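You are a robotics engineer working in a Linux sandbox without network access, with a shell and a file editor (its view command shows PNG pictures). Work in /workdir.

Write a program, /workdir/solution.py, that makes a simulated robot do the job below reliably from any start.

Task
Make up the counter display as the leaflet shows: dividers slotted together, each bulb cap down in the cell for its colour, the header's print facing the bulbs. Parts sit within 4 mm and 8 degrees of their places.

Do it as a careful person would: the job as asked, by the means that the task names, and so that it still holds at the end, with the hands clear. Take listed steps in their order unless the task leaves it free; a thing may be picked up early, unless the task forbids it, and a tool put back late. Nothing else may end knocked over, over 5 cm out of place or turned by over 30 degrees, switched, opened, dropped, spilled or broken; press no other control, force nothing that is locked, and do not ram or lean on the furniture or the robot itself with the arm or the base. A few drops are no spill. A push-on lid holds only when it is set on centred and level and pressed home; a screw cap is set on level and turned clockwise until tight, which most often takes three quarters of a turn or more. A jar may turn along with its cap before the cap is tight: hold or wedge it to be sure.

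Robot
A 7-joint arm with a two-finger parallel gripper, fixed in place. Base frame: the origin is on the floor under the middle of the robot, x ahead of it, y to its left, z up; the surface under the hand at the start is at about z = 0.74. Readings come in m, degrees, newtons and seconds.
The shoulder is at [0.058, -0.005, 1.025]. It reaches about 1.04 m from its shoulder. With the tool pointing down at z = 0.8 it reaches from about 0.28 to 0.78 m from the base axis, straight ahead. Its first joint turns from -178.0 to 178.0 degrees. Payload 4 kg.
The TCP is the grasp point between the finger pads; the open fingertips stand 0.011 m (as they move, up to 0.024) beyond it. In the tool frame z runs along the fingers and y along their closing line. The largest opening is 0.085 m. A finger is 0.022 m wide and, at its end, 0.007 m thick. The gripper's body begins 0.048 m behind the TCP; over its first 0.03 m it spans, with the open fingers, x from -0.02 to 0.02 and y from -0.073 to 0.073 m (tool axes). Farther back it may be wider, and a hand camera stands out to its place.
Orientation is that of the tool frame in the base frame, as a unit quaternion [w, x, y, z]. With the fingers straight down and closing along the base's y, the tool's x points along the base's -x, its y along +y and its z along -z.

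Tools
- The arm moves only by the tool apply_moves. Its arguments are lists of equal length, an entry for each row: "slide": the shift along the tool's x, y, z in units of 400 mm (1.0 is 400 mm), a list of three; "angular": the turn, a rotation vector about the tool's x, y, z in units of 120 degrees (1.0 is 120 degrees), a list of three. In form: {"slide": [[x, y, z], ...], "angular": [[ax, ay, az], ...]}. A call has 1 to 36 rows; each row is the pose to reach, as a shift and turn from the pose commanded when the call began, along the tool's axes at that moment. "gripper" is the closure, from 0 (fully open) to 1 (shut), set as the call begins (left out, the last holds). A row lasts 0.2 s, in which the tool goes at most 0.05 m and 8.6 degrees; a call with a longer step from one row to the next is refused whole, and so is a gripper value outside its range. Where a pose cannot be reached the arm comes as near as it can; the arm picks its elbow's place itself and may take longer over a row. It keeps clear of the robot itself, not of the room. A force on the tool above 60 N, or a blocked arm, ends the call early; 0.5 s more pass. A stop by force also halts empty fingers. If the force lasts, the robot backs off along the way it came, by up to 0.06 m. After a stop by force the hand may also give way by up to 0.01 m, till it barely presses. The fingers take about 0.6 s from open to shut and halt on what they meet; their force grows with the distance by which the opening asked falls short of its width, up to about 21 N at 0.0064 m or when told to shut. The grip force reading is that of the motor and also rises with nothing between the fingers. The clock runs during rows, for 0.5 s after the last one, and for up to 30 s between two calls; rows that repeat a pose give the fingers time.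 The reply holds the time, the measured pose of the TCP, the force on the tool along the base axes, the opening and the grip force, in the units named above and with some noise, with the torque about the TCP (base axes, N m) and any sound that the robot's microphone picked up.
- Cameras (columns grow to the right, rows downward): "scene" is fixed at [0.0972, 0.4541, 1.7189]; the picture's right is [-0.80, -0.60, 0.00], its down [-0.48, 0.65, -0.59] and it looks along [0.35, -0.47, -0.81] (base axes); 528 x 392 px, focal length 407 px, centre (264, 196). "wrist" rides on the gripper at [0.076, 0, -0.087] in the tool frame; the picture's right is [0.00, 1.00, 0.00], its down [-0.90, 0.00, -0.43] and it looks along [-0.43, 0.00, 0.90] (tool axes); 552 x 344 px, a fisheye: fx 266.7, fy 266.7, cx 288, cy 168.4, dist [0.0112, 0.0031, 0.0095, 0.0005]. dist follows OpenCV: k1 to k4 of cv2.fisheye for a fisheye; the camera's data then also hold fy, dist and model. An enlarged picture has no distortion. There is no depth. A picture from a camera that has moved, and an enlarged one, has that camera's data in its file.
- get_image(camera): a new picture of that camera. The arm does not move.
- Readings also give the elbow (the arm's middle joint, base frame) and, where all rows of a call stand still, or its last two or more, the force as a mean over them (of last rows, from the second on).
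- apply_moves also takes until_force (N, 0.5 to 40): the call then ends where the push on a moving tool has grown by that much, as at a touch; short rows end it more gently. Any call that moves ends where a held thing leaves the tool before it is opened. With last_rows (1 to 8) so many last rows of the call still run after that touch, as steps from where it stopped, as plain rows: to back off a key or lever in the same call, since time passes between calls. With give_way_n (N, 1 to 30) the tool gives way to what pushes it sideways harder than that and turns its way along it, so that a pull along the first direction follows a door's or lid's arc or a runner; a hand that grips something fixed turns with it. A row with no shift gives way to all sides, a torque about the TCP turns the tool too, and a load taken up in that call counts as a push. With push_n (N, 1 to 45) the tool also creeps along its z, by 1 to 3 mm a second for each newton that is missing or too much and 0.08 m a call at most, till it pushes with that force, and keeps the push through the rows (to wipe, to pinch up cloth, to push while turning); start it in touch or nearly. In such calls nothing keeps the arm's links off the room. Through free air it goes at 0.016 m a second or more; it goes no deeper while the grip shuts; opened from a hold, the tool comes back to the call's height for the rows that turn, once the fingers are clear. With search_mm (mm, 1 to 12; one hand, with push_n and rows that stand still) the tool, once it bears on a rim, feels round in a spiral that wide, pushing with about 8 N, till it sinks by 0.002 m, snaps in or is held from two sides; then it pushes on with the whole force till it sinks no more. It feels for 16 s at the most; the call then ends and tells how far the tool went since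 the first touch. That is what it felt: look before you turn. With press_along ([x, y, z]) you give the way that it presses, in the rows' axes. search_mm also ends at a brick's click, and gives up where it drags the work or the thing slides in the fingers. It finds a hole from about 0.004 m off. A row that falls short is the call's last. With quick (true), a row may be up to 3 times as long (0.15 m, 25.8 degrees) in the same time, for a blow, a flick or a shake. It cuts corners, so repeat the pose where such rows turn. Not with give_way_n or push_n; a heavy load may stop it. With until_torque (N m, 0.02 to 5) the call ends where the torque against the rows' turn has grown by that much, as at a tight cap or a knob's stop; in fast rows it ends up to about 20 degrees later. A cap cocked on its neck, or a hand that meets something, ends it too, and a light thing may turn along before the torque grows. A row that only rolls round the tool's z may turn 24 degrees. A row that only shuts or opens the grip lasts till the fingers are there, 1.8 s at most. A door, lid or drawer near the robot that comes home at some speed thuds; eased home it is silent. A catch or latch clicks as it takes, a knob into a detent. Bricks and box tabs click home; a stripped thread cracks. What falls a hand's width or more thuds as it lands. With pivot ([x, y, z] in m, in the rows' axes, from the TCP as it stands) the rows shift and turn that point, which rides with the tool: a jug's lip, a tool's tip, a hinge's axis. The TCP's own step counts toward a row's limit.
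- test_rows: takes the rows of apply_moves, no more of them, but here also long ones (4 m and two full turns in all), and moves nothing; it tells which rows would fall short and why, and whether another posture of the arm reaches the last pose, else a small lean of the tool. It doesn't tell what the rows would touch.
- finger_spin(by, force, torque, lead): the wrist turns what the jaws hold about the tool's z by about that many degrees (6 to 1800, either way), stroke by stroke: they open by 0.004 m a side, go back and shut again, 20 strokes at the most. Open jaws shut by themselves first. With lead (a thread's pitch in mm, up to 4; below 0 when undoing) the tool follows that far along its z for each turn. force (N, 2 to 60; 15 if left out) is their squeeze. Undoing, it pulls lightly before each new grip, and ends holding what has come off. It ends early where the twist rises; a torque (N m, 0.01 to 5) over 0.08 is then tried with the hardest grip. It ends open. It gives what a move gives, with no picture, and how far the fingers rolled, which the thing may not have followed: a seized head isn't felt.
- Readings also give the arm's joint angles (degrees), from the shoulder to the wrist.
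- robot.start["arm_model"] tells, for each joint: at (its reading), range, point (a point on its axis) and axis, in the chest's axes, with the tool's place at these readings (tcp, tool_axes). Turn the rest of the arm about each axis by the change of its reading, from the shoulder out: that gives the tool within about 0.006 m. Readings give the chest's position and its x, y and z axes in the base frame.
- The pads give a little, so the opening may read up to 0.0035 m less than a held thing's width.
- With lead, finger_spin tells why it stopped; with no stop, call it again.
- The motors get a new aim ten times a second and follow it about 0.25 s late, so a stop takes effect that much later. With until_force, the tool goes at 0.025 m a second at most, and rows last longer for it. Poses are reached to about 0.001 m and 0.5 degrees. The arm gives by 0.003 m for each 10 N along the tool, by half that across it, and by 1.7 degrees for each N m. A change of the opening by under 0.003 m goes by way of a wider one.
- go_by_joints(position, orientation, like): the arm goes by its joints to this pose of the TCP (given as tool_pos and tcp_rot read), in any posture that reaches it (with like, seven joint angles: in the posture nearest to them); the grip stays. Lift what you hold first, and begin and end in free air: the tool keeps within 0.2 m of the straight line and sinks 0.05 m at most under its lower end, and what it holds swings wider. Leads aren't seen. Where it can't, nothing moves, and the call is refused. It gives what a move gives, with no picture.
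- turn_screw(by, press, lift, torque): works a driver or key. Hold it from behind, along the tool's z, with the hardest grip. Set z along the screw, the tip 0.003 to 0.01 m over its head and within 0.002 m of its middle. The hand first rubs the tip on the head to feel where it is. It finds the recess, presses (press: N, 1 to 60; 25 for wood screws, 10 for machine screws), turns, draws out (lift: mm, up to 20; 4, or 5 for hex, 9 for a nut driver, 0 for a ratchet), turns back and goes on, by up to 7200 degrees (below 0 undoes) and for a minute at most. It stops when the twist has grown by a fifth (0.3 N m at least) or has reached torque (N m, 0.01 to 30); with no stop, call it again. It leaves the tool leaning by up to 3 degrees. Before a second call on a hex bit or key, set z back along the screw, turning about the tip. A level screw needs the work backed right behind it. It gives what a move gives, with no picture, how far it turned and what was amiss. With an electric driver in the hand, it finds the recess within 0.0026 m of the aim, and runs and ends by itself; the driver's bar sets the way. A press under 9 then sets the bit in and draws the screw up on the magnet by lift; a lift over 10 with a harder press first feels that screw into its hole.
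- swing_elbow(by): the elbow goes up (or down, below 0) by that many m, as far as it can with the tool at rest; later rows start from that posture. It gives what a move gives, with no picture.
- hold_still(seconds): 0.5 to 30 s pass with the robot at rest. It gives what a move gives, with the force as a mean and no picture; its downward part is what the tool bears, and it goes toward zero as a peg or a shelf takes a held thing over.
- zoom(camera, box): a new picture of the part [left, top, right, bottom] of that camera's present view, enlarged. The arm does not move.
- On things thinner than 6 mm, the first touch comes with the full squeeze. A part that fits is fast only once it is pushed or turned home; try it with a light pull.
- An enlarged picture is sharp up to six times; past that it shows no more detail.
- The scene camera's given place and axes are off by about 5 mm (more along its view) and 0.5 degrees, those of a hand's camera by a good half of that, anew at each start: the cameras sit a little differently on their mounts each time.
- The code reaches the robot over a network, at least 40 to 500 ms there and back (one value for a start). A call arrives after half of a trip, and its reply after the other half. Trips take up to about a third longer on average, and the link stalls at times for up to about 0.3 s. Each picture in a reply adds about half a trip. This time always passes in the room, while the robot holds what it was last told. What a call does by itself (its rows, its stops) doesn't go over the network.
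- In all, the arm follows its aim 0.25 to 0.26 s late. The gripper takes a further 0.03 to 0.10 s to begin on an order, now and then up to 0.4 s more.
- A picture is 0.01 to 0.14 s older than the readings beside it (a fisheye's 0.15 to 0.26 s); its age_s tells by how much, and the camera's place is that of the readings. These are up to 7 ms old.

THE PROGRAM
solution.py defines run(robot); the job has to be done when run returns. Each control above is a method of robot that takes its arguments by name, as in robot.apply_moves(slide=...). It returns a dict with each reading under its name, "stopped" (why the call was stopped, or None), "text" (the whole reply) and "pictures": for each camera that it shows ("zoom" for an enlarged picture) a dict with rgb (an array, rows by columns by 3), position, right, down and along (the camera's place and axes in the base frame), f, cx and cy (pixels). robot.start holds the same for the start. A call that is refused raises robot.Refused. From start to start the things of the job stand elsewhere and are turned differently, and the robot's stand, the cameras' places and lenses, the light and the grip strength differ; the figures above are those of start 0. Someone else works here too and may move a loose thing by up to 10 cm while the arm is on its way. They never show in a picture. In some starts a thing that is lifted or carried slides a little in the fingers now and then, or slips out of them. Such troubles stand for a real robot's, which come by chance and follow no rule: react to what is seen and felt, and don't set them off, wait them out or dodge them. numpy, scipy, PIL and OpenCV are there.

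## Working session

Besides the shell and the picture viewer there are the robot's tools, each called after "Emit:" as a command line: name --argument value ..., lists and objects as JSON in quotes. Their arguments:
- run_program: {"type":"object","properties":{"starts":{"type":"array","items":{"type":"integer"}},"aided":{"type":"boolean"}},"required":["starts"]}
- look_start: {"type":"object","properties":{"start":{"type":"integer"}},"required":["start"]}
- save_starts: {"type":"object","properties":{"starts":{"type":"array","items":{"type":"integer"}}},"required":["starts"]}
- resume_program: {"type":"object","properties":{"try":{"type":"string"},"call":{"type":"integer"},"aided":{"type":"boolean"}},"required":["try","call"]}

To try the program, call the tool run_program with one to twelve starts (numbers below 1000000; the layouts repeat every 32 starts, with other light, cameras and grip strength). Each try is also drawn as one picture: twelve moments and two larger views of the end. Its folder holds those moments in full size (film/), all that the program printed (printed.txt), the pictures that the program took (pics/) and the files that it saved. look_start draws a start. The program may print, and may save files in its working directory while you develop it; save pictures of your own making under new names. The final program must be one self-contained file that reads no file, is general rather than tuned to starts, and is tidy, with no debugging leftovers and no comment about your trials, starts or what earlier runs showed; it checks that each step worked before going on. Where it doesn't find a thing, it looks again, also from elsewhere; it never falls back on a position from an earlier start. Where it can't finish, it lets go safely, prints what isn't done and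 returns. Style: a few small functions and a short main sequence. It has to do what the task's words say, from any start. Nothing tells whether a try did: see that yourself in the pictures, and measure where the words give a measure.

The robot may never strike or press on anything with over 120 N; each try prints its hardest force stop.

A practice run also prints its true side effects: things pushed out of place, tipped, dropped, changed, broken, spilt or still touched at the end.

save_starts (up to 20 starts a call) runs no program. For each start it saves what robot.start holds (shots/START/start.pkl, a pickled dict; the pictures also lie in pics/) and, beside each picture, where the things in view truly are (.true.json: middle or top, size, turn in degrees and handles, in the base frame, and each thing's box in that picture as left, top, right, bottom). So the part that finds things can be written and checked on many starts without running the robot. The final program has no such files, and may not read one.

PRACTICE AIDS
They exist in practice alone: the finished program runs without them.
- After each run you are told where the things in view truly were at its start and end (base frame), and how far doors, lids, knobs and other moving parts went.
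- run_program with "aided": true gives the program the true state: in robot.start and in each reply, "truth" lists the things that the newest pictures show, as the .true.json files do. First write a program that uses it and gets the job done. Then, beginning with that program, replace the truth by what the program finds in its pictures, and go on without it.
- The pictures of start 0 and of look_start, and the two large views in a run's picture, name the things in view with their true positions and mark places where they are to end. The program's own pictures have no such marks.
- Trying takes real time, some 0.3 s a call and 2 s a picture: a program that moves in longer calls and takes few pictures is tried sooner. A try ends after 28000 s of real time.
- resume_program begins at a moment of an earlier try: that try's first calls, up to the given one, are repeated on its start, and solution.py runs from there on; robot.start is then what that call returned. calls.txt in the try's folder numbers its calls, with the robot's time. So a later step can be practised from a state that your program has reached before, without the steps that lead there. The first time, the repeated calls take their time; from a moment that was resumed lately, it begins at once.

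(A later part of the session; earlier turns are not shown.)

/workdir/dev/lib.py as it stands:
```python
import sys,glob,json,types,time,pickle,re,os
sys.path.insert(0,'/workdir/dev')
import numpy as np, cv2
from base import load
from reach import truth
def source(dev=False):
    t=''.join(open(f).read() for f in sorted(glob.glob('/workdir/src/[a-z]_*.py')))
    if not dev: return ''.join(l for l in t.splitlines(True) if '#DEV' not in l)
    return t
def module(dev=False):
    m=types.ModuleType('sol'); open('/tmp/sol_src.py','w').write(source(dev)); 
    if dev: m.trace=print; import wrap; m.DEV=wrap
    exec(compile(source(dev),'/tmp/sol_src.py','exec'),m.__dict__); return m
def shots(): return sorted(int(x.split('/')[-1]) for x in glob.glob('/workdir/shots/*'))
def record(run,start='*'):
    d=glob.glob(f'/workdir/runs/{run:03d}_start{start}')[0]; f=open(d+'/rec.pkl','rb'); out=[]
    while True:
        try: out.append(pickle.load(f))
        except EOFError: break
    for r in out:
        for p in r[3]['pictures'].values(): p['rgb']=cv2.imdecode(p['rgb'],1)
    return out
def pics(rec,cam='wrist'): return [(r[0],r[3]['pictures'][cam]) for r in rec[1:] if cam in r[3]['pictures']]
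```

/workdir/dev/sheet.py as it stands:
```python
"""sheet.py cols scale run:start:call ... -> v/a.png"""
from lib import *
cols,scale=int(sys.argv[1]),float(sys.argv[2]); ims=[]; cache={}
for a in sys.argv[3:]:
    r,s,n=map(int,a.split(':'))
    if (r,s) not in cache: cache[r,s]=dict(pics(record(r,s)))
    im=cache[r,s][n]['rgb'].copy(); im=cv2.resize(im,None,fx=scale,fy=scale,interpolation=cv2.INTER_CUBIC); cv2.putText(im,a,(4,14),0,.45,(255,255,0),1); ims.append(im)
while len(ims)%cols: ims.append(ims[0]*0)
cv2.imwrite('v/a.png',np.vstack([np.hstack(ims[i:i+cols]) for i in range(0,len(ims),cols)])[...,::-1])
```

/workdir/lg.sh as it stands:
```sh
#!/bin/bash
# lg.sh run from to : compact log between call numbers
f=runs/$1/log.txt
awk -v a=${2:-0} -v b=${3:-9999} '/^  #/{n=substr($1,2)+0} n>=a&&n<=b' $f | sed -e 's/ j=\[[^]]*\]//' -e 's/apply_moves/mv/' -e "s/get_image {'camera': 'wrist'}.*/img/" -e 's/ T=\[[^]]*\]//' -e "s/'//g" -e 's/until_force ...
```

```bash
cd /workdir && ./lg.sh 021_start7 22 105 190
```

```text
  #22 mv {rows: 4} t=52.7 p=[0.524, 0.2786, 0.817] F=[0.5, 0.3, -0.9] w=0.0026 g=23.3  
  #23 mv {rows: 4} t=54.2 p=[0.5241, 0.2787, 0.8007] F=[-0.2, -0.4, 0.0] w=0.0026 g=23.3  
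  #24 mv {gripper: 0.765, rows: 1} t=55.2 p=[0.5241, 0.2788, 0.8009] F=[0.4, -0.2, -0.3] w=0.02 g=0.1  
  #25 hold_still {seconds: 1.0} t=56.9 p=[0.5241, 0.2787, 0.8008] F=[-0.4, -0.4, 0.2] w=0.02 g=0.0  
NOTE card slipped
  #26 mv {gripper: 0.776, rows: 1} t=57.7 p=[0.5241, 0.2788, 0.8008] F=[0.6, -0.3, 0.4] w=0.02 g=0.1  
  #27 mv {rows: 5} t=59.4 p=[0.5248, 0.2784, 0.8514] F=[0.5, 0.0, -0.6] w=0.02 g=0.0  
  #28 mv {rows: 18} t=63.7 p=[0.5149, 0.2772, 1.0219] F=[-0.3, 0.3, -0.7] w=0.02 g=0.0  
  #29 img
   stray 0.30483234 [0.4354 0.1741 0.742 ]
  #30 mv {rows: 8} t=69.0 p=[0.4619, 0.0831, 1.0261] F=[0.3, -0.6, -0.3] w=0.02 g=0.0  
  #31 img
   stray 0.26324737 [0.4012 0.1792 0.742 ]
  #32 mv {rows: 7} t=74.1 p=[0.4116, -0.0666, 1.0259] F=[-1.1, 0.3, 0.5] w=0.02 g=0.1  
  #33 img
   stray 0.11854651 [ 0.282  -0.1489  0.79  ]
  #34 mv {rows: 10} t=80.0 p=[0.5086, 0.2187, 0.9614] F=[0.1, 0.9, 0.0] w=0.02 g=0.1  
  #35 img
   rack [0.54, 0.18, 0.17] 0.007211102550927985
GRIP ((-0.052000000000000005), 0, 0, 0, 0) 4.215972693958861
  #36 mv {gripper: 0.776, rows: 14} t=84.3 p=[0.5197, 0.2783, 0.8337] F=[0.0, 0.1, 0.2] w=0.02 g=0.1  
  #37 img
   card fit [0.0044 0.0849] 20 28
   end -1 True 1.5 0.2503016 -0.21049664914608
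   TRUE card err mm [-0.5 -0.2  8. ] yaw -0.1 tilt 0
  #38 mv {uf: 4.0, rows: 10} t=87.3 p=[0.5227, 0.2808, 0.7863] F=[0.0, 0.1, 0.5] w=0.02 g=0.1  
  #39 mv {gripper: 1.0, rows: 1} t=88.4 p=[0.5227, 0.2806, 0.7861] F=[-0.1, 1.1, 0.1] w=0.0025 g=23.8  
  #40 mv {rows: 7} t=90.4 p=[0.5228, 0.2801, 0.8171] F=[0.4, 0.3, -1.0] w=0.0025 g=24.0  
  #41 mv {rows: 16} t=94.3 p=[0.4526, -0.0124, 0.8681] F=[0.4, -1.0, 0.3] w=0.0025 g=23.3  
  #42 img
   tray fit [0.0004 0.0002 0.0584] [(19, 19), (1, 2), (14, 14), (24, 24), (90, 95)]
   end -1 True -1.2 0.29190722 0.02737287059426312
   held [0.0002 0.     0.    ] tray [0.0004 0.0002]
   TRUE held divider moved in hand mm (tool axes) [ 0.3  0.2 -5.2] left after look [ 0.6  0.2 -5.2] tilt 4
  #43 mv {uf: 4.0, rows: 9} t=97.2 p=[0.451, -0.0113, 0.8231] F=[0.1, 0.0, -0.3] w=0.0025 g=23.7  
  #44 mv {rows: 2} t=98.3 p=[0.4519, -0.0124, 0.8235] F=[0.1, 0.8, 0.3] w=0.0025 g=23.5  
  #45 mv {uf: 5.0, rows: 9} t=100.8 p=[0.4523, -0.0116, 0.7985] F=[0.6, 2.0, 0.8] w=0.0025 g=23.0  
   short of seat -0.002742412694140328
  #46 mv {gripper: 0.847, rows: 1} t=102.0 p=[0.4527, -0.0122, 0.7978] F=[-0.1, -0.4, -0.3] w=0.0129 g=0.1  
  #47 mv {rows: 5} t=103.7 p=[0.4513, -0.0134, 0.8484] F=[-1.7, -0.2, -0.8] w=0.0129 g=0.1  
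  #48 mv {rows: 11} t=106.6 p=[0.5753, -0.0991, 0.889] F=[0.7, 0.0, -0.3] w=0.0129 g=0.1  
  #49 img
   tray fit [ 0.0003  0.0006 -0.0324] [(23, 23), (6, 7), (16, 16), (14, 14), (126, 136)]
   card fit [0.0002 0.285 ] 28 29
   seated ends [-0.4  0.9]
  #50 mv {rows: 12} t=110.2 p=[0.5763, 0.2143, 0.9622] F=[0.1, -1.1, 0.3] w=0.0129 g=0.1  
  #51 img
   rack [0.63, 0.16, 0.14] 0.006324555320336764
GRIP ((-0.091), 0, 0, 21, 0) 24.628921993252614
  #52 mv {gripper: 0.776, rows: 10} t=118.6 p=[0.5267, 0.3215, 0.8269] F=[-0.5, -0.2, 0.0] w=0.0188 g=0.1  
  #53 img
   card fit [-0.002  -0.3957] 8 9
  #54 mv {rows: 12} t=122.0 p=[0.5576, 0.22, 0.961] F=[-0.7, 0.1, -0.2] w=0.0188 g=0.0  
  #55 img
   rack [0.64, 0.17, 0.12] 0.00824621125123533
GRIP ((-0.091), 0, 0, 21, 0) 24.61760862540752
  #56 mv {gripper: 0.776, rows: 12} t=131.1 p=[0.5278, 0.3152, 0.8254] F=[0.3, -0.3, 0.2] w=0.0188 g=0.0  
  #57 img
   card fit [-0.0028 -0.4301] 9 8
   end -1 True 2.5 0.18837422 -0.24739524722099301
   TRUE card err mm [-0.3  0.7  0. ] yaw 0.4 tilt 0
  #58 mv {uf: 4.0, rows: 9} t=133.9 p=[0.5406, 0.3223, 0.786] F=[0.3, 0.8, -0.9] w=0.0188 g=0.0  
  #59 mv {gripper: 1.0, rows: 1} t=134.9 p=[0.5394, 0.3226, 0.7867] F=[-1.9, 0.1, 3.4] w=0.0029 g=23.5  
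  #60 mv {rows: 7} t=137.0 p=[0.5404, 0.3227, 0.8157] F=[0.5, 0.7, 0.4] w=0.0029 g=23.2  
NOTE test drop rack 0.007
  #61 mv {rows: 4} t=138.5 p=[0.547, 0.3238, 0.8155] F=[0.7, 0.2, 0.3] w=0.0029 g=23.3  
  #62 mv {rows: 4} t=139.9 p=[0.5471, 0.3243, 0.7994] F=[0.4, 0.3, 0.5] w=0.0029 g=23.6  
  #63 mv {gripper: 0.765, rows: 1} t=141.0 p=[0.5472, 0.3243, 0.7996] F=[0.0, 0.4, 0.2] w=0.0199 g=0.1  
  #64 hold_still {seconds: 1.0} t=142.6 p=[0.5471, 0.3243, 0.7995] F=[0.1, 0.0, 0.3] w=0.0199 g=0.1  
NOTE card slipped
  #65 mv {gripper: 0.776, rows: 1} t=143.5 p=[0.5472, 0.3243, 0.7995] F=[-0.3, -0.3, -0.3] w=0.0199 g=0.0  
  #66 mv {rows: 5} t=145.1 p=[0.5367, 0.323, 0.8492] F=[-0.4, -0.5, -0.5] w=0.0199 g=0.2  
  #67 mv {rows: 18} t=149.5 p=[0.5268, 0.3206, 1.0221] F=[0.3, 0.2, 0.2] w=0.0199 g=0.1  
  #68 img
   stray 0.8710802 [0.5472 0.231  0.742 ]
  #69 mv {rows: 8} t=155.0 p=[0.5183, 0.2269, 0.882] F=[0.3, -0.1, -0.2] w=0.0199 g=0.0  
  #70 img
   strip fit [ 0.0028  0.0004 -0.0016  1.1657  0.4905 -0.0872] [1.     0.625  0.9583 0.625 ] [np.float32(0.6413254), np.float32(0.01584819)]
NOTE strip 0.87 [0.548 0.234 0.756] top toward -170 slope -1.2
   TRUE strip err mm [-0.5  0.4 -2.4] {name: long divider, centre: [0.548, 0.233, 0.754], size: [0.254, 0.003, 0.026], yaw: -80.0, tilt: 109, foot_top_z: [0.748, 0.76]}
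GRIP ((-0.052000000000000005), 0, 0, -40, 0) 27.796290100553975
GRIP ((-0.052000000000000005), 0, 0, -40, 0) 28.28459283051373
GRIP ((-0.052000000000000005), 0, 0, -40, 0) 27.8303817051951
GRIP ((-0.052000000000000005), 0, 0, -40, 0) 28.291990652410636
   useless [False, False, False, False]
GRIP ((0.125), 16, 180, 0) 20.5
  #71 mv {gripper: 0.635, rows: 21} t=163.8 p=[0.5221, 0.3735, 0.8061] F=[0.2, 0.6, 0.6] w=0.0307 g=0.2  
  #72 mv {rows: 2} t=164.9 p=[0.5213, 0.3759, 0.8069] F=[0.0, 0.7, -0.9] w=0.0307 g=0.0  
  #73 mv {rows: 2} t=165.9 p=[0.5214, 0.3759, 0.8071] F=[-0.2, 1.3, -0.1] w=0.0307 g=0.0  
  #74 mv {uf: 3.0, rows: 14} t=169.4 p=[0.5238, 0.3639, 0.7687] F=[0.3, 0.0, -0.6] w=0.0307 g=0.0  
  #75 mv {gripper: 1.0, rows: 1} t=170.4 p=[0.5236, 0.364, 0.7686] F=[0.3, -0.4, 0.1] w=0.0255 g=29.3  
  #76 mv {rows: 8} t=172.7 p=[0.524, 0.3642, 0.8041] F=[-0.2, 0.1, -1.0] w=0.0255 g=29.1  
  #77 mv {rows: 22} t=177.8 p=[0.5565, -0.1007, 0.8661] F=[-0.5, -0.3, 0.4] w=0.0255 g=28.9  
  #78 img
   tray fit [ 0.      0.001  -0.0981] [(4, 6), (4, 9), (24, 24), (15, 17), (37, 56)]
   held None tray [0.    0.001]
   TRUE held divider moved in hand mm (tool axes) [ -5.4   3.2 -10.7] left after look None tilt 109
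  #79 mv {uf: 3.0, rows: 11} t=181.1 p=[0.5556, -0.1025, 0.8223] F=[-0.2, -0.1, -1.1] w=0.0254 g=28.2 stopped in row 11: force; the commanded pose now lies on the rows line, as far along as 
  #80 mv {gripper: 0.588, rows: 1} t=182.4 p=[0.5556, -0.1026, 0.8224] F=[-0.5, 0.6, -0.3] w=0.0346 g=0.0  
  #81 mv {rows: 5} t=184.1 p=[0.5609, -0.1042, 0.8716] F=[0.8, -1.2, 1.1] w=0.0346 g=0.1  
  #82 mv {rows: 18} t=188.4 p=[0.427, -0.1347, 0.9276] F=[-0.1, -0.5, -0.1] w=0.0346 g=0.1  
  #83 img
   strip fit [-0.0031 -0.0019  0.0028  0.7019 -0.2902  0.0196] [1.     1.     0.9583 1.    ] [np.float32(0.45200536), np.float32(0.027619332)]
NOTE strip 0.0 [ 0.425 -0.107  0.792] top toward 91 slope 4.4
   TRUE strip err mm [-0.8  0.1 -1.9] {name: long divider, centre: [0.424, -0.107, 0.79], size: [0.254, 0.003, 0.026], yaw: -179.0, tilt: 90, foot_top_z: [0.777, 0.803]}
GRIP ((-0.052000000000000005), 0, 0, -40, 0) 27.800106461965072
  #84 mv {gripper: 0.412, rows: 20} t=193.4 p=[0.3677, -0.0729, 0.8434] F=[-1.5, 0.3, 0.3] w=0.0494 g=0.1  
  #85 mv {uf: 4.0, rows: 10} t=196.1 p=[0.3708, -0.1038, 0.8078] F=[1.3, 0.4, 0.9] w=0.0494 g=0.1  
  #86 mv {gripper: 1.0, rows: 1} t=197.3 p=[0.3711, -0.1037, 0.8085] F=[-0.1, 0.1, 2.1] w=0.0039 g=25.4  
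  #87 mv {rows: 7} t=199.4 p=[0.3708, -0.1031, 0.8396] F=[-0.4, 0.0, 0.5] w=0.003 g=23.3  
  #88 mv {rows: 21} t=204.3 p=[0.3929, -0.0135, 0.8603] F=[0.2, -0.5, -0.5] w=0.003 g=23.6  
  #89 img
   tray fit [-0.0001 -0.0008  0.029 ] [(15, 18), (0, 1), (18, 18), (24, 24), (92, 97)]
   end -1 True 0.8 0.22141635 -0.03398414328694324
   held [-0.0018 -0.      0.    ] tray [-0.0001 -0.0008]
   TRUE held divider moved in hand mm (tool axes) [ 2.1 -2.6  9.9] left after look [ 0.3 -2.6  9.9] tilt 13
  #90 mv {uf: 4.0, rows: 9} t=207.1 p=[0.3897, -0.0157, 0.8305] F=[-0.2, 0.0, -0.1] w=0.0025 g=23.1 stopped in row 8: force; the commanded pose now lies on the rows line, as far along as the
   short of seat 0.03518319325165542
  #91 mv {rows: 4} t=208.5 p=[0.3894, -0.0149, 0.8457] F=[0.5, 0.5, -0.5] w=0.0025 g=23.4  
  #92 mv {rows: 4} t=210.0 p=[0.3898, -0.0135, 0.8614] F=[-0.4, 0.6, -0.3] w=0.0025 g=23.9  
  #93 img
   tray fit [-0.0002 -0.0004 -0.0364] [(15, 15), (1, 1), (18, 18), (24, 24), (92, 94)]
   end -1 False -0.2 0.20530514 -0.07954178005456923
   held [-0.0008 -0.     -0.    ] tray [-0.0002 -0.0004]
   TRUE held divider moved in hand mm (tool axes) [ 1.  -3.  13.2] left after look [ 0.3 -3.  13.2] tilt 11
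  #94 mv {uf: 4.0, rows: 9} t=212.8 p=[0.3908, -0.0154, 0.8268] F=[-0.5, 0.7, 0.8] w=0.0025 g=23.5 stopped in row 9: force; the commanded pose now lies on the rows line, as far along as the 
   short of seat 0.0314625772933127
  #95 mv {rows: 4} t=214.3 p=[0.3904, -0.0154, 0.8414] F=[0.1, -0.4, 1.2] w=0.0025 g=23.3  
  #96 mv {rows: 4} t=215.8 p=[0.3897, -0.0153, 0.8617] F=[-0.3, 0.1, -0.8] w=0.0025 g=23.1  
  #97 img
   tray fit [-0.0001  0.0001  0.0318] [(15, 17), (1, 1), (19, 19), (24, 24), (93, 94)]
   end -1 False -0.7 0.22841823 -0.0843879356980323
   held [-0.0003  0.      0.    ] tray [-0.0001  0.0001]
   TRUE held divider moved in hand mm (tool axes) [-0.1 -2.1 14.2] left after look [-0.4 -2.1 14.2] tilt 8
  #98 mv {uf: 4.0, rows: 9} t=218.7 p=[0.39, -0.0157, 0.8274] F=[0.3, 0.2, 0.8] w=0.0025 g=23.1 stopped in row 9: force; the commanded pose now lies on the rows line, as far along as the too
   short of seat 0.032063929607936026
  #99 mv {rows: 4} t=220.1 p=[0.3893, -0.0178, 0.8414] F=[0.2, -0.2, 0.5] w=0.0025 g=23.3  
  #100 mv {rows: 4} t=221.6 p=[0.3907, -0.0169, 0.8609] F=[0.4, 0.2, 0.3] w=0.0025 g=22.8  
  #101 img
   tray fit [ 0.0002 -0.0003 -0.0075] [(15, 17), (1, 1), (19, 19), (24, 24), (90, 95)]
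   end -1 False -1.5 0.2240839 0.03124111518263828
   held [0.0005 0.     0.    ] tray [ 0.0002 -0.0003]
   TRUE held divider moved in hand mm (tool axes) [-0.5 -1.9 14.3] left after look [-0.  -1.9 14.3] tilt 9
  #102 mv {uf: 4.0, rows: 9} t=224.4 p=[0.3889, -0.0158, 0.8274] F=[-0.6, 1.0, 2.0] w=0.0025 g=22.6 stopped in row 9: force; the commanded pose now lies on the rows line, as far along as the
   short of seat 0.03202106380123848
  #103 mv {rows: 4} t=225.9 p=[0.3884, -0.0152, 0.841] F=[-0.2, 0.8, 0.4] w=0.0025 g=22.9  
  #104 mv {rows: 10} t=228.6 p=[0.4242, -0.0548, 1.1345] F=[-0.5, 0.0, -0.3] w=0.002 g=22.3  
  #105 img
```

```bash
cd /workdir/dev && cd .. && python dev/sheet.py 3 1.0 21:7:70 21:7:78 21:7:83 21:7:89 21:7:93 21:7:105 2>&1 | tail -3; ./lg.sh 021_start5 22 183 170 | grep -v -E '^  #[0-9]+ (mv \{rows|img)|tray fit|   end |GRIP|card fit|rack \['
```

```text
NOTE test drop rack 0.007
  #25 mv {gripper: 0.765, rows: 1} t=61.0 p=[0.5422, 0.4477, 0.8005] F=[-0.1, -0.2, -0.3] w=0.02 g=0.1  
  #26 hold_still {seconds: 1.0} t=62.7 p=[0.5422, 0.4477, 0.8005] F=[-0.1, 0.7, 0.1] w=0.02 g=0.0  
NOTE card slipped
  #27 mv {gripper: 0.776, rows: 1} t=63.7 p=[0.5422, 0.4477, 0.8005] F=[0.7, 0.9, -0.1] w=0.02 g=0.0  
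   stray 0.31659955 [0.4411 0.3558 0.742 ]
   stray 0.25317484 [0.3995 0.3635 0.742 ]
   stray 0.11955165 [0.3171 0.1781 0.79  ]
  #37 mv {gripper: 0.776, rows: 18} t=92.2 p=[0.5379, 0.4517, 0.8329] F=[0.0, 0.0, -0.4] w=0.02 g=0.0  
   TRUE card err mm [ 0.5 -0.3  8. ] yaw -1.0 tilt 0
  #39 mv {uf: 4.0, rows: 10} t=95.4 p=[0.5425, 0.4504, 0.7876] F=[0.6, 0.6, 0.0] w=0.02 g=0.0  
  #40 mv {gripper: 1.0, rows: 1} t=96.8 p=[0.5426, 0.4503, 0.7878] F=[0.6, 0.0, 0.7] w=0.0023 g=17.7  
   held [ 0.0017  0.     -0.    ] tray [0.0002 0.    ]
   TRUE held divider moved in hand mm (tool axes) [-1.4  0.4 -9.7] left after look [ 0.4  0.4 -9.7] tilt 1
  #44 mv {uf: 4.0, rows: 9} t=106.1 p=[0.4901, 0.1454, 0.8234] F=[-0.4, -0.5, 0.0] w=0.0023 g=18.1  
  #46 mv {uf: 5.0, rows: 9} t=109.8 p=[0.4892, 0.1444, 0.7968] F=[0.4, 0.8, -0.2] w=0.0023 g=17.9  
   short of seat -0.004397191915413656
  #47 mv {gripper: 0.847, rows: 1} t=111.0 p=[0.4893, 0.1442, 0.7971] F=[-0.8, 1.3, 0.6] w=0.0128 g=0.1  
   seated ends [-0.5  0.6]
  #53 mv {gripper: 0.776, rows: 14} t=129.0 p=[0.5491, 0.4875, 0.8258] F=[-0.3, 0.9, 0.3] w=0.0188 g=0.1  
  #57 mv {gripper: 0.776, rows: 13} t=141.3 p=[0.5495, 0.4911, 0.8263] F=[0.4, -0.2, 0.0] w=0.0188 g=0.1  
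  #61 mv {gripper: 0.776, rows: 13} t=153.3 p=[0.5507, 0.4859, 0.8259] F=[-0.3, -0.4, -0.6] w=0.0188 g=0.1  
   TRUE card err mm [0.7 0.7 0. ] yaw -0.0 tilt 0
  #63 mv {uf: 4.0, rows: 9} t=156.4 p=[0.5633, 0.4889, 0.7858] F=[0.0, -0.2, -0.1] w=0.0188 g=0.1  
  #64 mv {gripper: 1.0, rows: 1} t=157.6 p=[0.5628, 0.4891, 0.7873] F=[-2.4, -1.3, 4.6] w=0.003 g=17.9  
NOTE test drop rack -0.007
  #68 mv {gripper: 0.765, rows: 1} t=164.2 p=[0.5572, 0.49, 0.8002] F=[0.0, 0.3, -0.1] w=0.0199 g=0.0  
  #69 hold_still {seconds: 1.0} t=166.0 p=[0.5572, 0.49, 0.8001] F=[0.5, 0.2, -0.4] w=0.0199 g=0.1  
NOTE card slipped
  #70 mv {gripper: 0.776, rows: 1} t=166.9 p=[0.5572, 0.49, 0.8001] F=[0.1, -0.4, 0.4] w=0.0199 g=0.2  
   stray 0.8495153 [0.5583 0.399  0.742 ]
   strip fit [-0.0012 -0.0034  0.0145 -0.0407  0.0929 -0.0983] [1.     0.5833 0.9167 0.5417] [np.float32(0.70981455), np.float32(0.017262757)]
NOTE strip 0.85 [0.56  0.4   0.757] top toward -177 slope 0.0
   TRUE strip err mm [ 0.1 -0.2 -3.5] {name: long divider, centre: [0.56, 0.4, 0.753], size: [0.254, 0.003, 0.026], yaw: -87.0, tilt: 109, foot_top_z: [0.748, 0.759]}
   useless [False, False, False, False]
  #76 mv {gripper: 0.635, rows: 21} t=187.2 p=[0.5665, 0.2591, 0.8077] F=[0.1, 0.8, 0.2] w=0.0309 g=0.1  
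  #78 mv {uf: 3.0, rows: 14} t=192.0 p=[0.5668, 0.2765, 0.7699] F=[0.6, -0.5, 0.3] w=0.0309 g=0.0  
  #79 mv {gripper: 1.0, rows: 1} t=193.1 p=[0.5669, 0.2764, 0.77] F=[-1.1, 0.6, -0.1] w=0.0254 g=22.6  
   held None tray [0.0003 0.0005]
   TRUE held divider moved in hand mm (tool axes) [ -4.   -0.2 -10.2] left after look None tilt 110
  #83 mv {uf: 3.0, rows: 11} t=204.0 p=[0.5833, 0.049, 0.8222] F=[-0.8, 0.4, -0.4] w=0.0254 g=23.1 stopped in row 10: force; the commanded pose now lies on the rows line,
  #84 mv {gripper: 0.588, rows: 1} t=205.1 p=[0.5842, 0.0495, 0.8223] F=[0.6, 0.7, -0.2] w=0.0349 g=0.1  
   strip fit [-0.001  -0.      0.0027 -0.0923 -0.0705  0.0236] [1.     0.9583 1.     0.9583] [np.float32(0.4918391), np.float32(0.020933539)]
NOTE strip 0.0 [0.462 0.052 0.792] top toward -91 slope -5.0
   TRUE strip err mm [-0.2  0.5 -1.3] {name: long divider, centre: [0.462, 0.051, 0.791], size: [0.254, 0.003, 0.026], yaw: -1.0, tilt: 90, foot_top_z: [0.778, 0.803]}
  #88 mv {gripper: 0.412, rows: 20} t=216.6 p=[0.4047, 0.0204, 0.8424] F=[-0.1, -0.2, 0.3] w=0.0495 g=0.1  
  #89 mv {uf: 4.0, rows: 10} t=219.4 p=[0.4089, 0.0487, 0.8089] F=[-0.1, -0.3, -0.4] w=0.0495 g=0.2  
  #90 mv {gripper: 1.0, rows: 1} t=221.0 p=[0.4085, 0.0484, 0.8087] F=[0.0, 0.2, 0.7] w=0.0 g=16.6 stopped in row 1: the held thing left the tool stopped in row 1: the he
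  #91 mv {gripper: 0.418, rows: 1} t=222.4 p=[0.4085, 0.0484, 0.8088] F=[0.2, 0.5, 0.5] w=0.0494 g=0.0  
   stray 0.59509546 [0.466  0.0754 0.79  ]
   strip fit [ 0.0059 -0.0004  0.0022  4.7515  0.5032  0.0191] [1.     1.     0.9167 1.    ] [np.float32(0.4913342), np.float32(0.019034803)]
NOTE strip 0.78 [0.462 0.075 0.792] top toward -97 slope -4.7
   TRUE strip err mm [ 0.4 -0.3 -1.2] {name: long divider, centre: [0.462, 0.075, 0.791], size: [0.254, 0.003, 0.026], yaw: -8.0, tilt: 91, foot_top_z: [0.778, 0.803]}
   useless [False, False, False, False]
  #98 mv {gripper: 0.635, rows: 19} t=244.4 p=[0.4571, 0.0744, 0.8474] F=[1.3, 0.8, 0.3] w=0.0309 g=0.1  
  #100 mv {uf: 3.0, rows: 14} t=249.1 p=[0.4607, 0.0761, 0.8077] F=[-0.5, 0.2, -0.1] w=0.0302 g=0.1  
  #101 mv {gripper: 1.0, rows: 1} t=250.3 p=[0.4609, 0.0761, 0.8081] F=[-0.1, 0.1, 0.5] w=0.026 g=22.6  
   held None tray [-0.0003 -0.001 ]
   TRUE held divider moved in hand mm (tool axes) [  0.    0.1 -11.8] left after look None tilt 92
  #105 mv {uf: 3.0, rows: 11} t=257.8 p=[0.4582, 0.052, 0.8077] F=[-1.0, 0.6, 0.2] w=0.026 g=22.9 stopped in row 11: force; the commanded pose now lies on the rows line, 
  #106 mv {gripper: 0.588, rows: 1} t=259.0 p=[0.4589, 0.0527, 0.8076] F=[-1.0, -0.9, 0.8] w=0.0349 g=0.0  
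   strip fit [ 0.0003  0.      0.0026 -0.1581  0.1904  0.0204] [1.     0.9583 0.9583 0.9583] [np.float32(0.5483439), np.float32(0.027190775)]
NOTE strip 0.0 [0.459 0.052 0.792] top toward -91 slope -5.0
   TRUE strip err mm [ 0.5 -0.2 -2.1] {name: long divider, centre: [0.459, 0.052, 0.79], size: [0.254, 0.003, 0.026], yaw: -1.0, tilt: 90, foot_top_z: [0.778, 0.803]}
  #110 mv {gripper: 0.412, rows: 20} t=270.4 p=[0.4021, 0.02, 0.8429] F=[-0.5, -0.6, -0.5] w=0.0502 g=0.1  
  #111 mv {uf: 4.0, rows: 9} t=272.9 p=[0.4051, 0.0492, 0.8099] F=[-0.6, 0.1, -1.0] w=0.0502 g=0.1  
  #112 mv {gripper: 1.0, rows: 1} t=274.7 p=[0.4052, 0.0487, 0.81] F=[1.0, 0.3, -0.8] w=0.0001 g=18.7 stopped in row 1: the held thing left the tool stopped in row 1: the
  #113 mv {gripper: 0.409, rows: 1} t=276.1 p=[0.4052, 0.0487, 0.81] F=[0.6, 0.2, 0.1] w=0.0508 g=0.0  
   stray 0.59251606 [0.4646 0.0756 0.79  ]
   strip fit [0.0059 0.0001 0.0016 4.2192 1.7134 0.0199] [1.     1.     0.9583 1.    ] [np.float32(0.5394439), np.float32(0.016355991)]
NOTE strip 0.79 [0.461 0.076 0.792] top toward -96 slope -4.2
   TRUE strip err mm [ 0.8  0.4 -1.5] {name: long divider, centre: [0.46, 0.076, 0.79], size: [0.254, 0.003, 0.026], yaw: -6.0, tilt: 90, foot_top_z: [0.778, 0.803]}
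   useless [False, False, False, False]
  #120 mv {gripper: 0.635, rows: 19} t=297.7 p=[0.4561, 0.0766, 0.8477] F=[-0.7, 0.3, -0.7] w=0.0306 g=0.1  
  #122 mv {uf: 3.0, rows: 14} t=302.4 p=[0.4606, 0.0766, 0.8071] F=[-1.1, 0.2, -0.5] w=0.0306 g=0.0  
  #123 mv {gripper: 1.0, rows: 1} t=303.6 p=[0.4605, 0.0767, 0.807] F=[0.0, -0.3, 0.0] w=0.0261 g=22.8  
   held None tray [-0.0001  0.    ]
   TRUE held divider moved in hand mm (tool axes) [ -2.2   0.2 -12.3] left after look None tilt 90
  #127 mv {uf: 3.0, rows: 11} t=311.3 p=[0.4573, 0.0519, 0.8063] F=[-0.3, -0.4, -0.2] w=0.0261 g=22.5 stopped in row 11: force; the commanded pose now lies on the rows li
  #128 mv {gripper: 0.588, rows: 1} t=312.4 p=[0.4577, 0.0517, 0.8063] F=[-0.1, 1.3, -0.1] w=0.0349 g=0.1  
   strip fit [ 0.0024 -0.0001  0.0027 -0.5431  0.6037  0.0215] [1.     1.     0.9583 0.9167] [np.float32(0.49010193), np.float32(0.022379965)]
NOTE strip 0.0 [0.457 0.052 0.792] top toward -91 slope -4.6
   TRUE strip err mm [ 0.4  0.1 -1.9] {name: long divider, centre: [0.457, 0.052, 0.79], size: [0.254, 0.003, 0.026], yaw: -1.0, tilt: 90, foot_top_z: [0.777, 0.803]}
  #132 mv {gripper: 0.412, rows: 20} t=323.9 p=[0.4013, 0.0204, 0.8429] F=[0.2, -0.2, 0.8] w=0.0499 g=0.1  
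  #133 mv {uf: 4.0, rows: 9} t=326.4 p=[0.4036, 0.0489, 0.8087] F=[0.4, -0.2, -0.5] w=0.0499 g=0.1  
  #134 mv {gripper: 1.0, rows: 1} t=328.0 p=[0.4037, 0.0487, 0.8092] F=[0.5, 0.7, 1.0] w=0.0039 g=18.3  
   held [0.002 0.    0.   ] tray [-0.0004 -0.0001]
   TRUE held divider moved in hand mm (tool axes) [1.1 2.9 9.4] left after look [-0.9  2.9  9.4] tilt 17
  #138 mv {uf: 4.0, rows: 9} t=338.3 p=[0.426, 0.0425, 0.8279] F=[-0.3, -0.4, -0.5] w=0.0024 g=17.8 stopped in row 9: force; the commanded pose now lies on the rows line,
   short of seat 0.032623094544651954
   held [ 0.001  0.    -0.   ] tray [0.0004 0.    ]
   TRUE held divider moved in hand mm (tool axes) [ 0.1  4.4 14.1] left after look [-0.9  4.4 14.1] tilt 21
  #142 mv {uf: 4.0, rows: 9} t=344.4 p=[0.4245, 0.0427, 0.8262] F=[0.6, -0.5, -0.4] w=0.0013 g=16.6 stopped in row 9: force; the commanded pose now lies on the rows line,
   short of seat 0.030961437584600682
NOTE card slipped
  #144 mv {gripper: 0.776, rows: 1} t=347.2 p=[0.4235, 0.0423, 0.8408] F=[0.2, 0.6, -0.1] w=0.0187 g=0.1  
   stray 0.74375576 [0.4254 0.0885 0.79  ]
   strip fit [ 0.0051 -0.0002 -0.0067  0.536  -0.5402  0.0118] [0.9583 1.     1.     1.    ] [np.float32(0.018316686), np.float32(0.5427215)]
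NOTE strip 0.77 [0.426 0.094 0.783] top toward -1 slope 0.5
   TRUE strip err mm [ 0.6  0.4 -2.3] {name: long divider, centre: [0.426, 0.093, 0.781], size: [0.254, 0.003, 0.026], yaw: 89.0, tilt: 90, foot_top_z: [0.78, 0.782]}
   useless [False, False, False, False]
  #150 mv {gripper: 0.635, rows: 19} t=363.0 p=[0.4265, 0.0942, 0.8397] F=[0.3, 0.7, 0.6] w=0.0308 g=0.1  
  #152 mv {uf: 3.0, rows: 14} t=367.7 p=[0.4247, 0.0928, 0.7996] F=[-0.7, -0.4, 0.2] w=0.0308 g=0.1  
  #153 mv {gripper: 1.0, rows: 1} t=368.9 p=[0.4248, 0.0928, 0.7997] F=[-0.4, 0.4, -0.5] w=0.026 g=23.3  
   held None tray [ 0.0004 -0.0001]
   TRUE held divider moved in hand mm (tool axes) [ -0.2   0.4 -11.6] left after look None tilt 90
  #157 mv {uf: 3.0, rows: 11} t=379.8 p=[0.458, 0.0512, 0.8084] F=[0.9, 0.2, 0.4] w=0.026 g=22.7 stopped in row 11: force; the commanded pose now lies on the rows line, a
  #158 mv {gripper: 0.588, rows: 1} t=381.0 p=[0.458, 0.0512, 0.8084] F=[0.0, -0.2, -0.3] w=0.0349 g=0.0  
   strip fit [-0.0002  0.      0.0028 -0.0276  0.1954  0.0216] [0.9583 1.     0.9583 0.9583] [np.float32(0.49299195), np.float32(0.022775263)]
NOTE strip 0.0 [0.46  0.051 0.792] top toward -91 slope -5.1
   TRUE strip err mm [-0.1  0.5 -2.4] {name: long divider, centre: [0.46, 0.051, 0.79], size: [0.254, 0.003, 0.026], yaw: -1.0, tilt: 90, foot_top_z: [0.778, 0.803]}
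  #162 mv {gripper: 0.412, rows: 20} t=392.5 p=[0.4018, 0.0209, 0.8436] F=[0.0, -0.4, 0.0] w=0.0502 g=0.1  
  #163 mv {uf: 4.0, rows: 9} t=395.1 p=[0.4056, 0.0496, 0.8087] F=[-0.2, 0.1, -0.6] w=0.0502 g=0.1  
  #164 mv {gripper: 1.0, rows: 1} t=396.5 p=[0.4061, 0.0503, 0.8095] F=[0.1, 0.6, 1.3] w=0.0043 g=19.8  
   held [ 0.0013 -0.      0.    ] tray [-0.0004  0.0004]
   TRUE held divider moved in hand mm (tool axes) [0.4 2.8 9.8] left after look [-0.8  2.8  9.8] tilt 14
  #168 mv {uf: 4.0, rows: 9} t=406.6 p=[0.4247, 0.0421, 0.8292] F=[0.3, -0.7, -1.1] w=0.0024 g=17.7 stopped in row 9: force; the commanded pose now lies on the rows line,
   short of seat 0.03404881407160576
   held [0.001 0.    0.   ] tray [ 0.0007 -0.0005]
   TRUE held divider moved in hand mm (tool axes) [-0.3  3.3 14.1] left after look [-1.3  3.3 14.1] tilt 15
  #172 mv {uf: 4.0, rows: 9} t=412.9 p=[0.4258, 0.041, 0.8268] F=[0.6, -0.2, 1.4] w=0.0024 g=17.6 stopped in row 9: force; the commanded pose now lies on the rows line, a
   short of seat 0.03158921511442947
   held [0. 0. 0.] tray [ 0.0001 -0.    ]
   TRUE held divider moved in hand mm (tool axes) [-0.6  3.1 13.6] left after look [-0.6  3.1 13.6] tilt 14
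  #176 mv {uf: 4.0, rows: 9} t=419.1 p=[0.4247, 0.0425, 0.8267] F=[0.5, 0.4, 0.8] w=0.0024 g=17.7 stopped in row 9: force; the commanded pose now lies on the rows line, a
   short of seat 0.0314643842759178
   held [0. 0. 0.] tray [-0.0001 -0.    ]
   TRUE held divider moved in hand mm (tool axes) [-1.   2.9 14.4] left after look [-1.   2.9 14.4] tilt 14
  #180 mv {uf: 4.0, rows: 9} t=425.4 p=[0.4245, 0.0417, 0.8268] F=[0.4, 1.0, 0.6] w=0.0024 g=17.3 stopped in row 9: force; the commanded pose now lies on the rows line, a
   short of seat 0.03155951635917653
```

View /workdir/v/a.png

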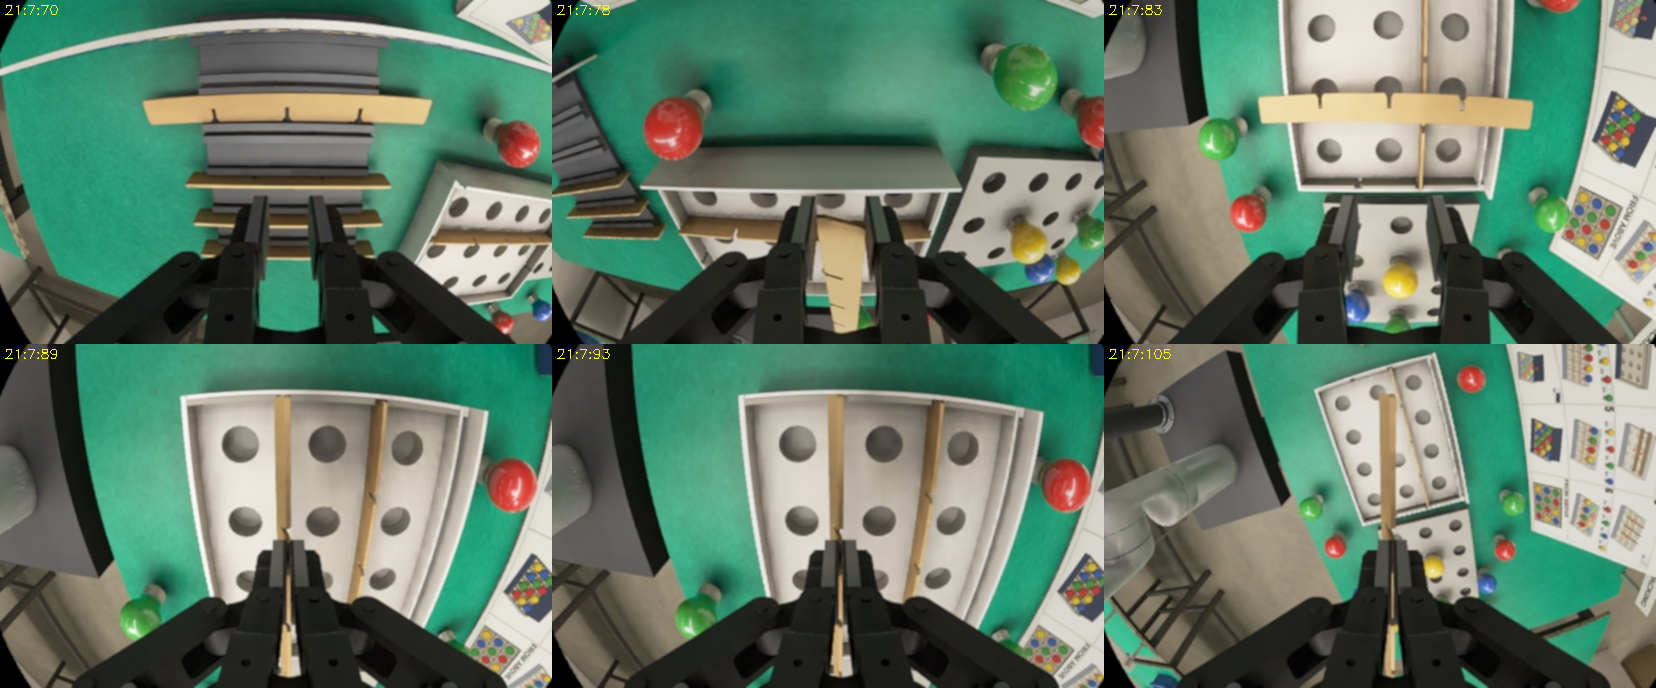

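```bash
cd /workdir && for s in 1 7 16 17 18 19 20 21; do echo "== $s"; grep -E '^GRIP|card fit' runs/020_start$s/log.txt | head -12 | sed 's/np.float64//g' | cut -c1-70 | paste -sd' ' | sed -E 's/([0-9]\.[0-9]{3})[0-9]+/\1/g; s/card fit/cf/g; s/ +/ /g' | cut -c1-420; done; grep -h -B3 -A3 'left the tool' runs/020_start{7,19,20}/log.txt | cut -c1-230
```

```text
== 1
GRIP ((0.051), 180, 0, 3, 0) 5.763 cf [ 0.001 -1.491] 22 28 GRIP ((0.051), 180, 0, 21, 0) 16.698 cf [-0.000 -1.214] 15 14 GRIP (0.014, 180, 0, 0, 0) 3.571 cf [-0.000 -1.087] 40 42 GRIP (-0.014, 0, 0, 0, 180) 3.373 cf [-0.000 -1.094] 42 42 GRIP (-0.014, 0, 0, 0, 180) 3.236 cf [ 0. -1.154] 42 40 GRIP (120, 0, 315) 1.212 GRIP (195, 0, 315) 0.401
== 7
GRIP ((-0.052), 0, 0, 0, 0) 4.219 cf [ 0.000 -0.093] 30 28 GRIP ((0.051), 180, 0, 21, 0) 17.348 cf [-0.001 0.092] 13 14 GRIP (-0.014, 0, 0, 0, 180) 3.221 cf [-0.001 0.349] 42 42
== 16
GRIP ((-0.052), 0, 0, 0, 0) 4.806 cf [0.000 0.111] 30 30 GRIP ((-0.052), 0, 0, 21, 0) 17.276 cf [-0.001 0.056] 15 15 GRIP (-0.014, 0, 0, 0, 0) 2.463 cf [-0.000 -0.574] 44 42 GRIP (-0.014, 0, 0, 0, 0) 2.492 cf [ 0.000 -0.501] 37 42 GRIP (-0.014, 0, 0, 0, 0) 2.491 cf [ 0.000 -0.854] 35 42 GRIP (0, -12, 135) 9.790 GRIP (345, 0, 135) 0.421
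== 17
GRIP ((-0.052), 0, 0, 0, 0) 4.314 cf [-0.000 0.221] 28 30 GRIP ((-0.052), 0, 0, 21, 0) 17.667 cf [-0.001 0.254 ] 14 15 GRIP (-0.014, 0, 0, 0, 180) 3.102 cf [-0.000 -0.071] 44 42 GRIP (-0.014, 0, 0, 0, 180) 2.918 cf [-0.000 -0.010] 42 42 GRIP (-0.014, 0, 0, 0, 180) 2.707 cf [-0.000 1.978] 44 42 GRIP (180, 0, 315) 1.241 GRIP (210, 0, 315) 0.934
== 18
GRIP ((-0.052), 0, 0, 0, 180) 4.887 cf [-0. -0.683] 28 28 GRIP ((-0.052), 0, 0, 21, 180) 17.002 cf [-0.001 1.174] 15 14 GRIP (-0.014, 0, 0, 0, 180) 2.474 cf [-0.000 -1.073] 40 40 GRIP (-0.014, 0, 0, 0, 180) 2.546 cf [-0.000 0.830] 40 40 GRIP (0.014, 180, 0, 0, 180) 2.582 cf [0.000 0.928] 42 40 GRIP (135, 0, 135) 1.146 GRIP (180, 0, 135) 0.311
== 19
GRIP ((-0.052), 0, 0, 0, 0) 4.875 cf [ 0.000 -0.594] 30 30 GRIP ((-0.052), 0, 0, 21, 0) 17.093 cf [-0.001 -0.600] 14 15
== 20
GRIP ((-0.052), 0, 0, 0, 0) 4.856 cf [0.000 0.349] 30 28 GRIP ((-0.052), 0, 0, 21, 0) 17.241 cf [-0.002 -1.678] 14 14 GRIP (-0.014, 0, 0, 0, 0) 2.435 cf [-0.001 -0.008] 40 42
== 21
GRIP ((-0.052), 0, 0, 0, 180) 4.706 cf [0.000 0.998] 30 28 GRIP ((-0.052), 0, 0, 21, 180) 16.732 cf [-0.001 0.934] 14 14 GRIP (-0.014, 0, 0, 0, 180) 2.626 cf [-0.001 0.751] 42 40 GRIP (-0.014, 0, 0, 0, 180) 2.734 cf [-0.000 0.735] 42 40 GRIP (-0.014, 0, 0, 0, 180) 2.839 cf [-0.001 0.671] 42 42 GRIP (210, 0, 225) 1.260 GRIP (210, 0, 225) 0.736
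   TRUE card err mm [ 1.2 -0.9  0. ] yaw 0.0 tilt 0
  #51 apply_moves {'until_force': 4.0, 'rows': 10} t=106.2 p=[0.4346, 0.4613, 0.7884] F=[-0.4, -0.5, 0.5] T=[-0.02, -0.01, -0.04] w=0.0188 g=0.0 j=[52, 53, 4, 72, -4, 55, 44]  
  #52 apply_moves {'gripper': 1.0, 'rows': 1} t=107.2 p=[0.4346, 0.4613, 0.7884] F=[-0.8, -0.6, -0.3] T=[0.0, 0.0, 0.0] w=0.0023 g=21.5 j=[52, 53, 3, 72, -4, 55, 44]  
  #53 apply_moves {'rows': 7} t=109.5 p=[0.4347, 0.4608, 0.8185] F=[-0.6, 0.4, 0.2] T=[-0.03, 0.03, 0.02] w=0.0001 g=21.7 j=[52, 50, 3, 71, -3, 58, 44] stopped in row 7: the held thing left the tool; the commanded pose is now the 
```

```bash
cd /workdir && grep -n -A14 'def obstacles' /tmp/src_020/e_job.py; grep -n -E 'RACK_TOP' /tmp/src_020/*.py src/*.py; cat dev/t_stray.py dev/mock.py; grep -h -B2 'left the tool' runs/020_start{7,19,20}/log.txt | cut -c1-200
```

```text
25:    def obstacles(self, slots, with_tray):
26-        """What the hand must keep off, each with a margin."""
27-        solids = [solid(shift(z=TABLE), (-2, -2, -1), (2, 2, 0.002))] + self.arm.keep_off
28-        solids += [card_solid(RACK_SLOTS[slot], self.card(slot), 0.005) for slot in slots]
29-        solids += [solid(shift(*centre), (0, 0, -STEM), (0, 0, 0), GLOBE + 0.004) for _, centre in self.loose]
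30-        solids += [(self.tray @ pose, half, rounding) for pose, half, rounding in self.seated]
31-        if with_tray:
32-            solids += [solid(self.tray, (-TRAY_SIDE, TRAY_FRONT, 0), (TRAY_SIDE, TRAY_BACK, RIM), 0.003),
33-                       solid(self.tray, (-TRAY_SIDE, HEADER_SLOT, 0), (TRAY_SIDE, TRAY_BACK, BACK_RIM), 0.003)]
34-        return solids
35-
36-    def note_bulbs(self, view):
37-        """Updates the loose bulbs: those that the view shows, and those that it should show but does not."""
38-        seen, kept = spot_bulbs(view), []
39-        for colour, centre in self.loose:
src/a_head.py:28:RACK_FOOT, RACK_TOP, CHAMFER = TABLE + 0.008, TABLE + 0.018, 0.0015
src/e_job.py:28:                  solid(self.rack, (-0.075, -0.1, 0), (0.075, 0.14, RACK_TOP)), *self.arm.keep_off]
from mock import *
top=0.788
SEQ=((0.042,shift(0,.031,top)),(0.084,shift(0,-.031,top)),(0.0,shift(-CELL,0,top)@turn(UP,90)),(-.042,shift(0,0,top)@turn(UP,90)),(-.084,shift(CELL,0,top)@turn(UP,90)))
for s in map(int,sys.argv[1:]):
    f,b=bench_of(s); row=[]; t0=time.time()
    T=truth(s)
    for slot,seat in SEQ:
        for way in (1,-1):
            L=[]; S.trace=lambda *a:L.append(a)
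            strip=b.rack@shift(0,slot+way*0.016,0.755)@turn(UP,0 if way>0 else 180)
            p=plan_edge_grip(b,slot,strip,seat); u=[l[1] for l in L if 'useless' in l[0]][0]
            g=L[-1]
            row.append(('NONE' if p is None else '%d p%d:%d'%(g[1][0]*1000,g[1][1],g[2]))+('/U' if all(u) else ''))
        b.slots.remove(slot); b.seated.append(card_solid(RACK_SLOTS[slot],seat,0))
    print(s,' | '.join(row),'%.0fs'%(time.time()-t0),flush=True)
"""Plans offline on true layouts: reach, grips and travel paths, with a kinematic stand-in for the robot."""
from lib import *
from scipy.spatial.transform import Rotation as Rot
S=module(True); globals().update({k:v for k,v in vars(S).items() if not k.startswith('__') and k!='truth'})
class Fake:
    def __init__(s,start):
        s.start=start; s.P=shift(*start['tool_pos']); s.P[:3,:3]=Rot.from_quat(np.roll(start['tcp_rot'],-1)).as_matrix(); s.w=0.085; s.j=start['joint angles'][6]+180; s.bad=[]; s.rows=0
    def apply_moves(s,slide,angular,gripper=None,**kw):
        assert len(slide)<=36; last=np.eye(4)
        if gripper is not None: assert 0<=gripper<=1; s.w=0.085*(1-gripper)
        for a,b in zip(slide,angular):
            T=shift(*np.array(a)*.4)@turn(b,120); d=inv(last)@T; last=T; s.rows+=1
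            assert norm(d[:3,3])<=0.05 and norm(turn_of(d))<=8.6,(norm(d[:3,3]),norm(turn_of(d)))
            tw=twist(s.P@T)
            if tw is None: s.bad.append('reach')
            else:
                s.j+=wrap(tw-s.j)
                if not -12<s.j<372: s.bad.append('twist%d'%s.j)
        s.P=s.P@last
        return dict(tool_pos=s.P[:3,3],tcp_rot=np.roll(Rot.from_matrix(s.P[:3,:3]).as_quat(),1),gripper_width=s.w,stopped=None,force=[0,0,0],torque=[0,0,0],**{'joint angles':[0]*6+[s.j-180]})
def bench_of(s):
    T=truth(s); f=Fake(pickle.load(open(f'/workdir/shots/{s}/start.pkl','rb'))); b=Bench(Arm(f))
    t=[t for t in T if 'tray' in t['name']][0]; h=[t for t in T if 'header' in t['name']][0]
    b.tray=standing(*t['centre'][:2],t['yaw'])@shift(0,-0.0039); b.rack=standing(*h['centre'][:2],h['yaw'])@shift(0,-0.125)
    b.loose=[(t['name'].split()[0],np.array(t['centre'])+[0,0,0.014]) for t in T if 'bulb' in t['name'] and t['tilt']<20]
    return f,b
if __name__=='__main__':
  for s in map(int,sys.argv[1:]):
    f,b=bench_of(s); L=[]; S.trace=lambda *a:L.append(a); t0=time.time(); top=0.788
    for slot,seat in ((0.042,shift(0,.031,top)),(0.084,shift(0,-.031,top)),(0.0,shift(-CELL,0,top)@turn(UP,90)),(-.042,shift(0,0,top)@turn(UP,90)),(-.084,shift(CELL,0,top)@turn(UP,90)),(0.125,shift(0,HEADER_SLOT,0.894))):
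        try: grip,lean,place=plan_card_grip(b,slot,b.card(slot),seat,"header" if slot>0.1 else "standing")
        except Unfinished as e: print('  ',e); b.slots.remove(slot); continue
        pick=b.card(slot)@lean@grip; a=b.arm; a.load=np.zeros((0,3))
        a.travel(viewpoint(b.card(slot)[:3,3],0.27,np.clip(twist(pick),25,335))); a.travel(pick@shift(z=-.045),CARD_GAP); a.line(pick); a.line(shift(z=.03)@pick); a.load=placed(inv(grip),card_outline(RACK_SLOTS[slot])); a.travel(shift(z=0.07)@b.tray@place@grip)
        b.slots.remove(slot); b.seated.append(card_solid(RACK_SLOTS[slot],seat,0))
    print(s,' | '.join('%d,%d,p%d,r%d:%d'%(l[1][0]*1000,l[1][1],l[1][2],l[1][3],l[2]) for l in L if l[0]=='GRIP'),sorted(set(f.bad))[:3],f.rows,'%.0fs'%(time.time()-t0))
  #51 apply_moves {'until_force': 4.0, 'rows': 10} t=106.2 p=[0.4346, 0.4613, 0.7884] F=[-0.4, -0.5, 0.5] T=[-0.02, -0.01, -0.04] w=0.0188 g=0.0 j=[52, 53, 4, 72, -4, 55, 44]  
  #52 apply_moves {'gripper': 1.0, 'rows': 1} t=107.2 p=[0.4346, 0.4613, 0.7884] F=[-0.8, -0.6, -0.3] T=[0.0, 0.0, 0.0] w=0.0023 g=21.5 j=[52, 53, 3, 72, -4, 55, 44]  
  #53 apply_moves {'rows': 7} t=109.5 p=[0.4347, 0.4608, 0.8185] F=[-0.6, 0.4, 0.2] T=[-0.03, 0.03, 0.02] w=0.0001 g=21.7 j=[52, 50, 3, 71, -3, 58, 44] stopped in row 7: the held thing left the tool; 
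```

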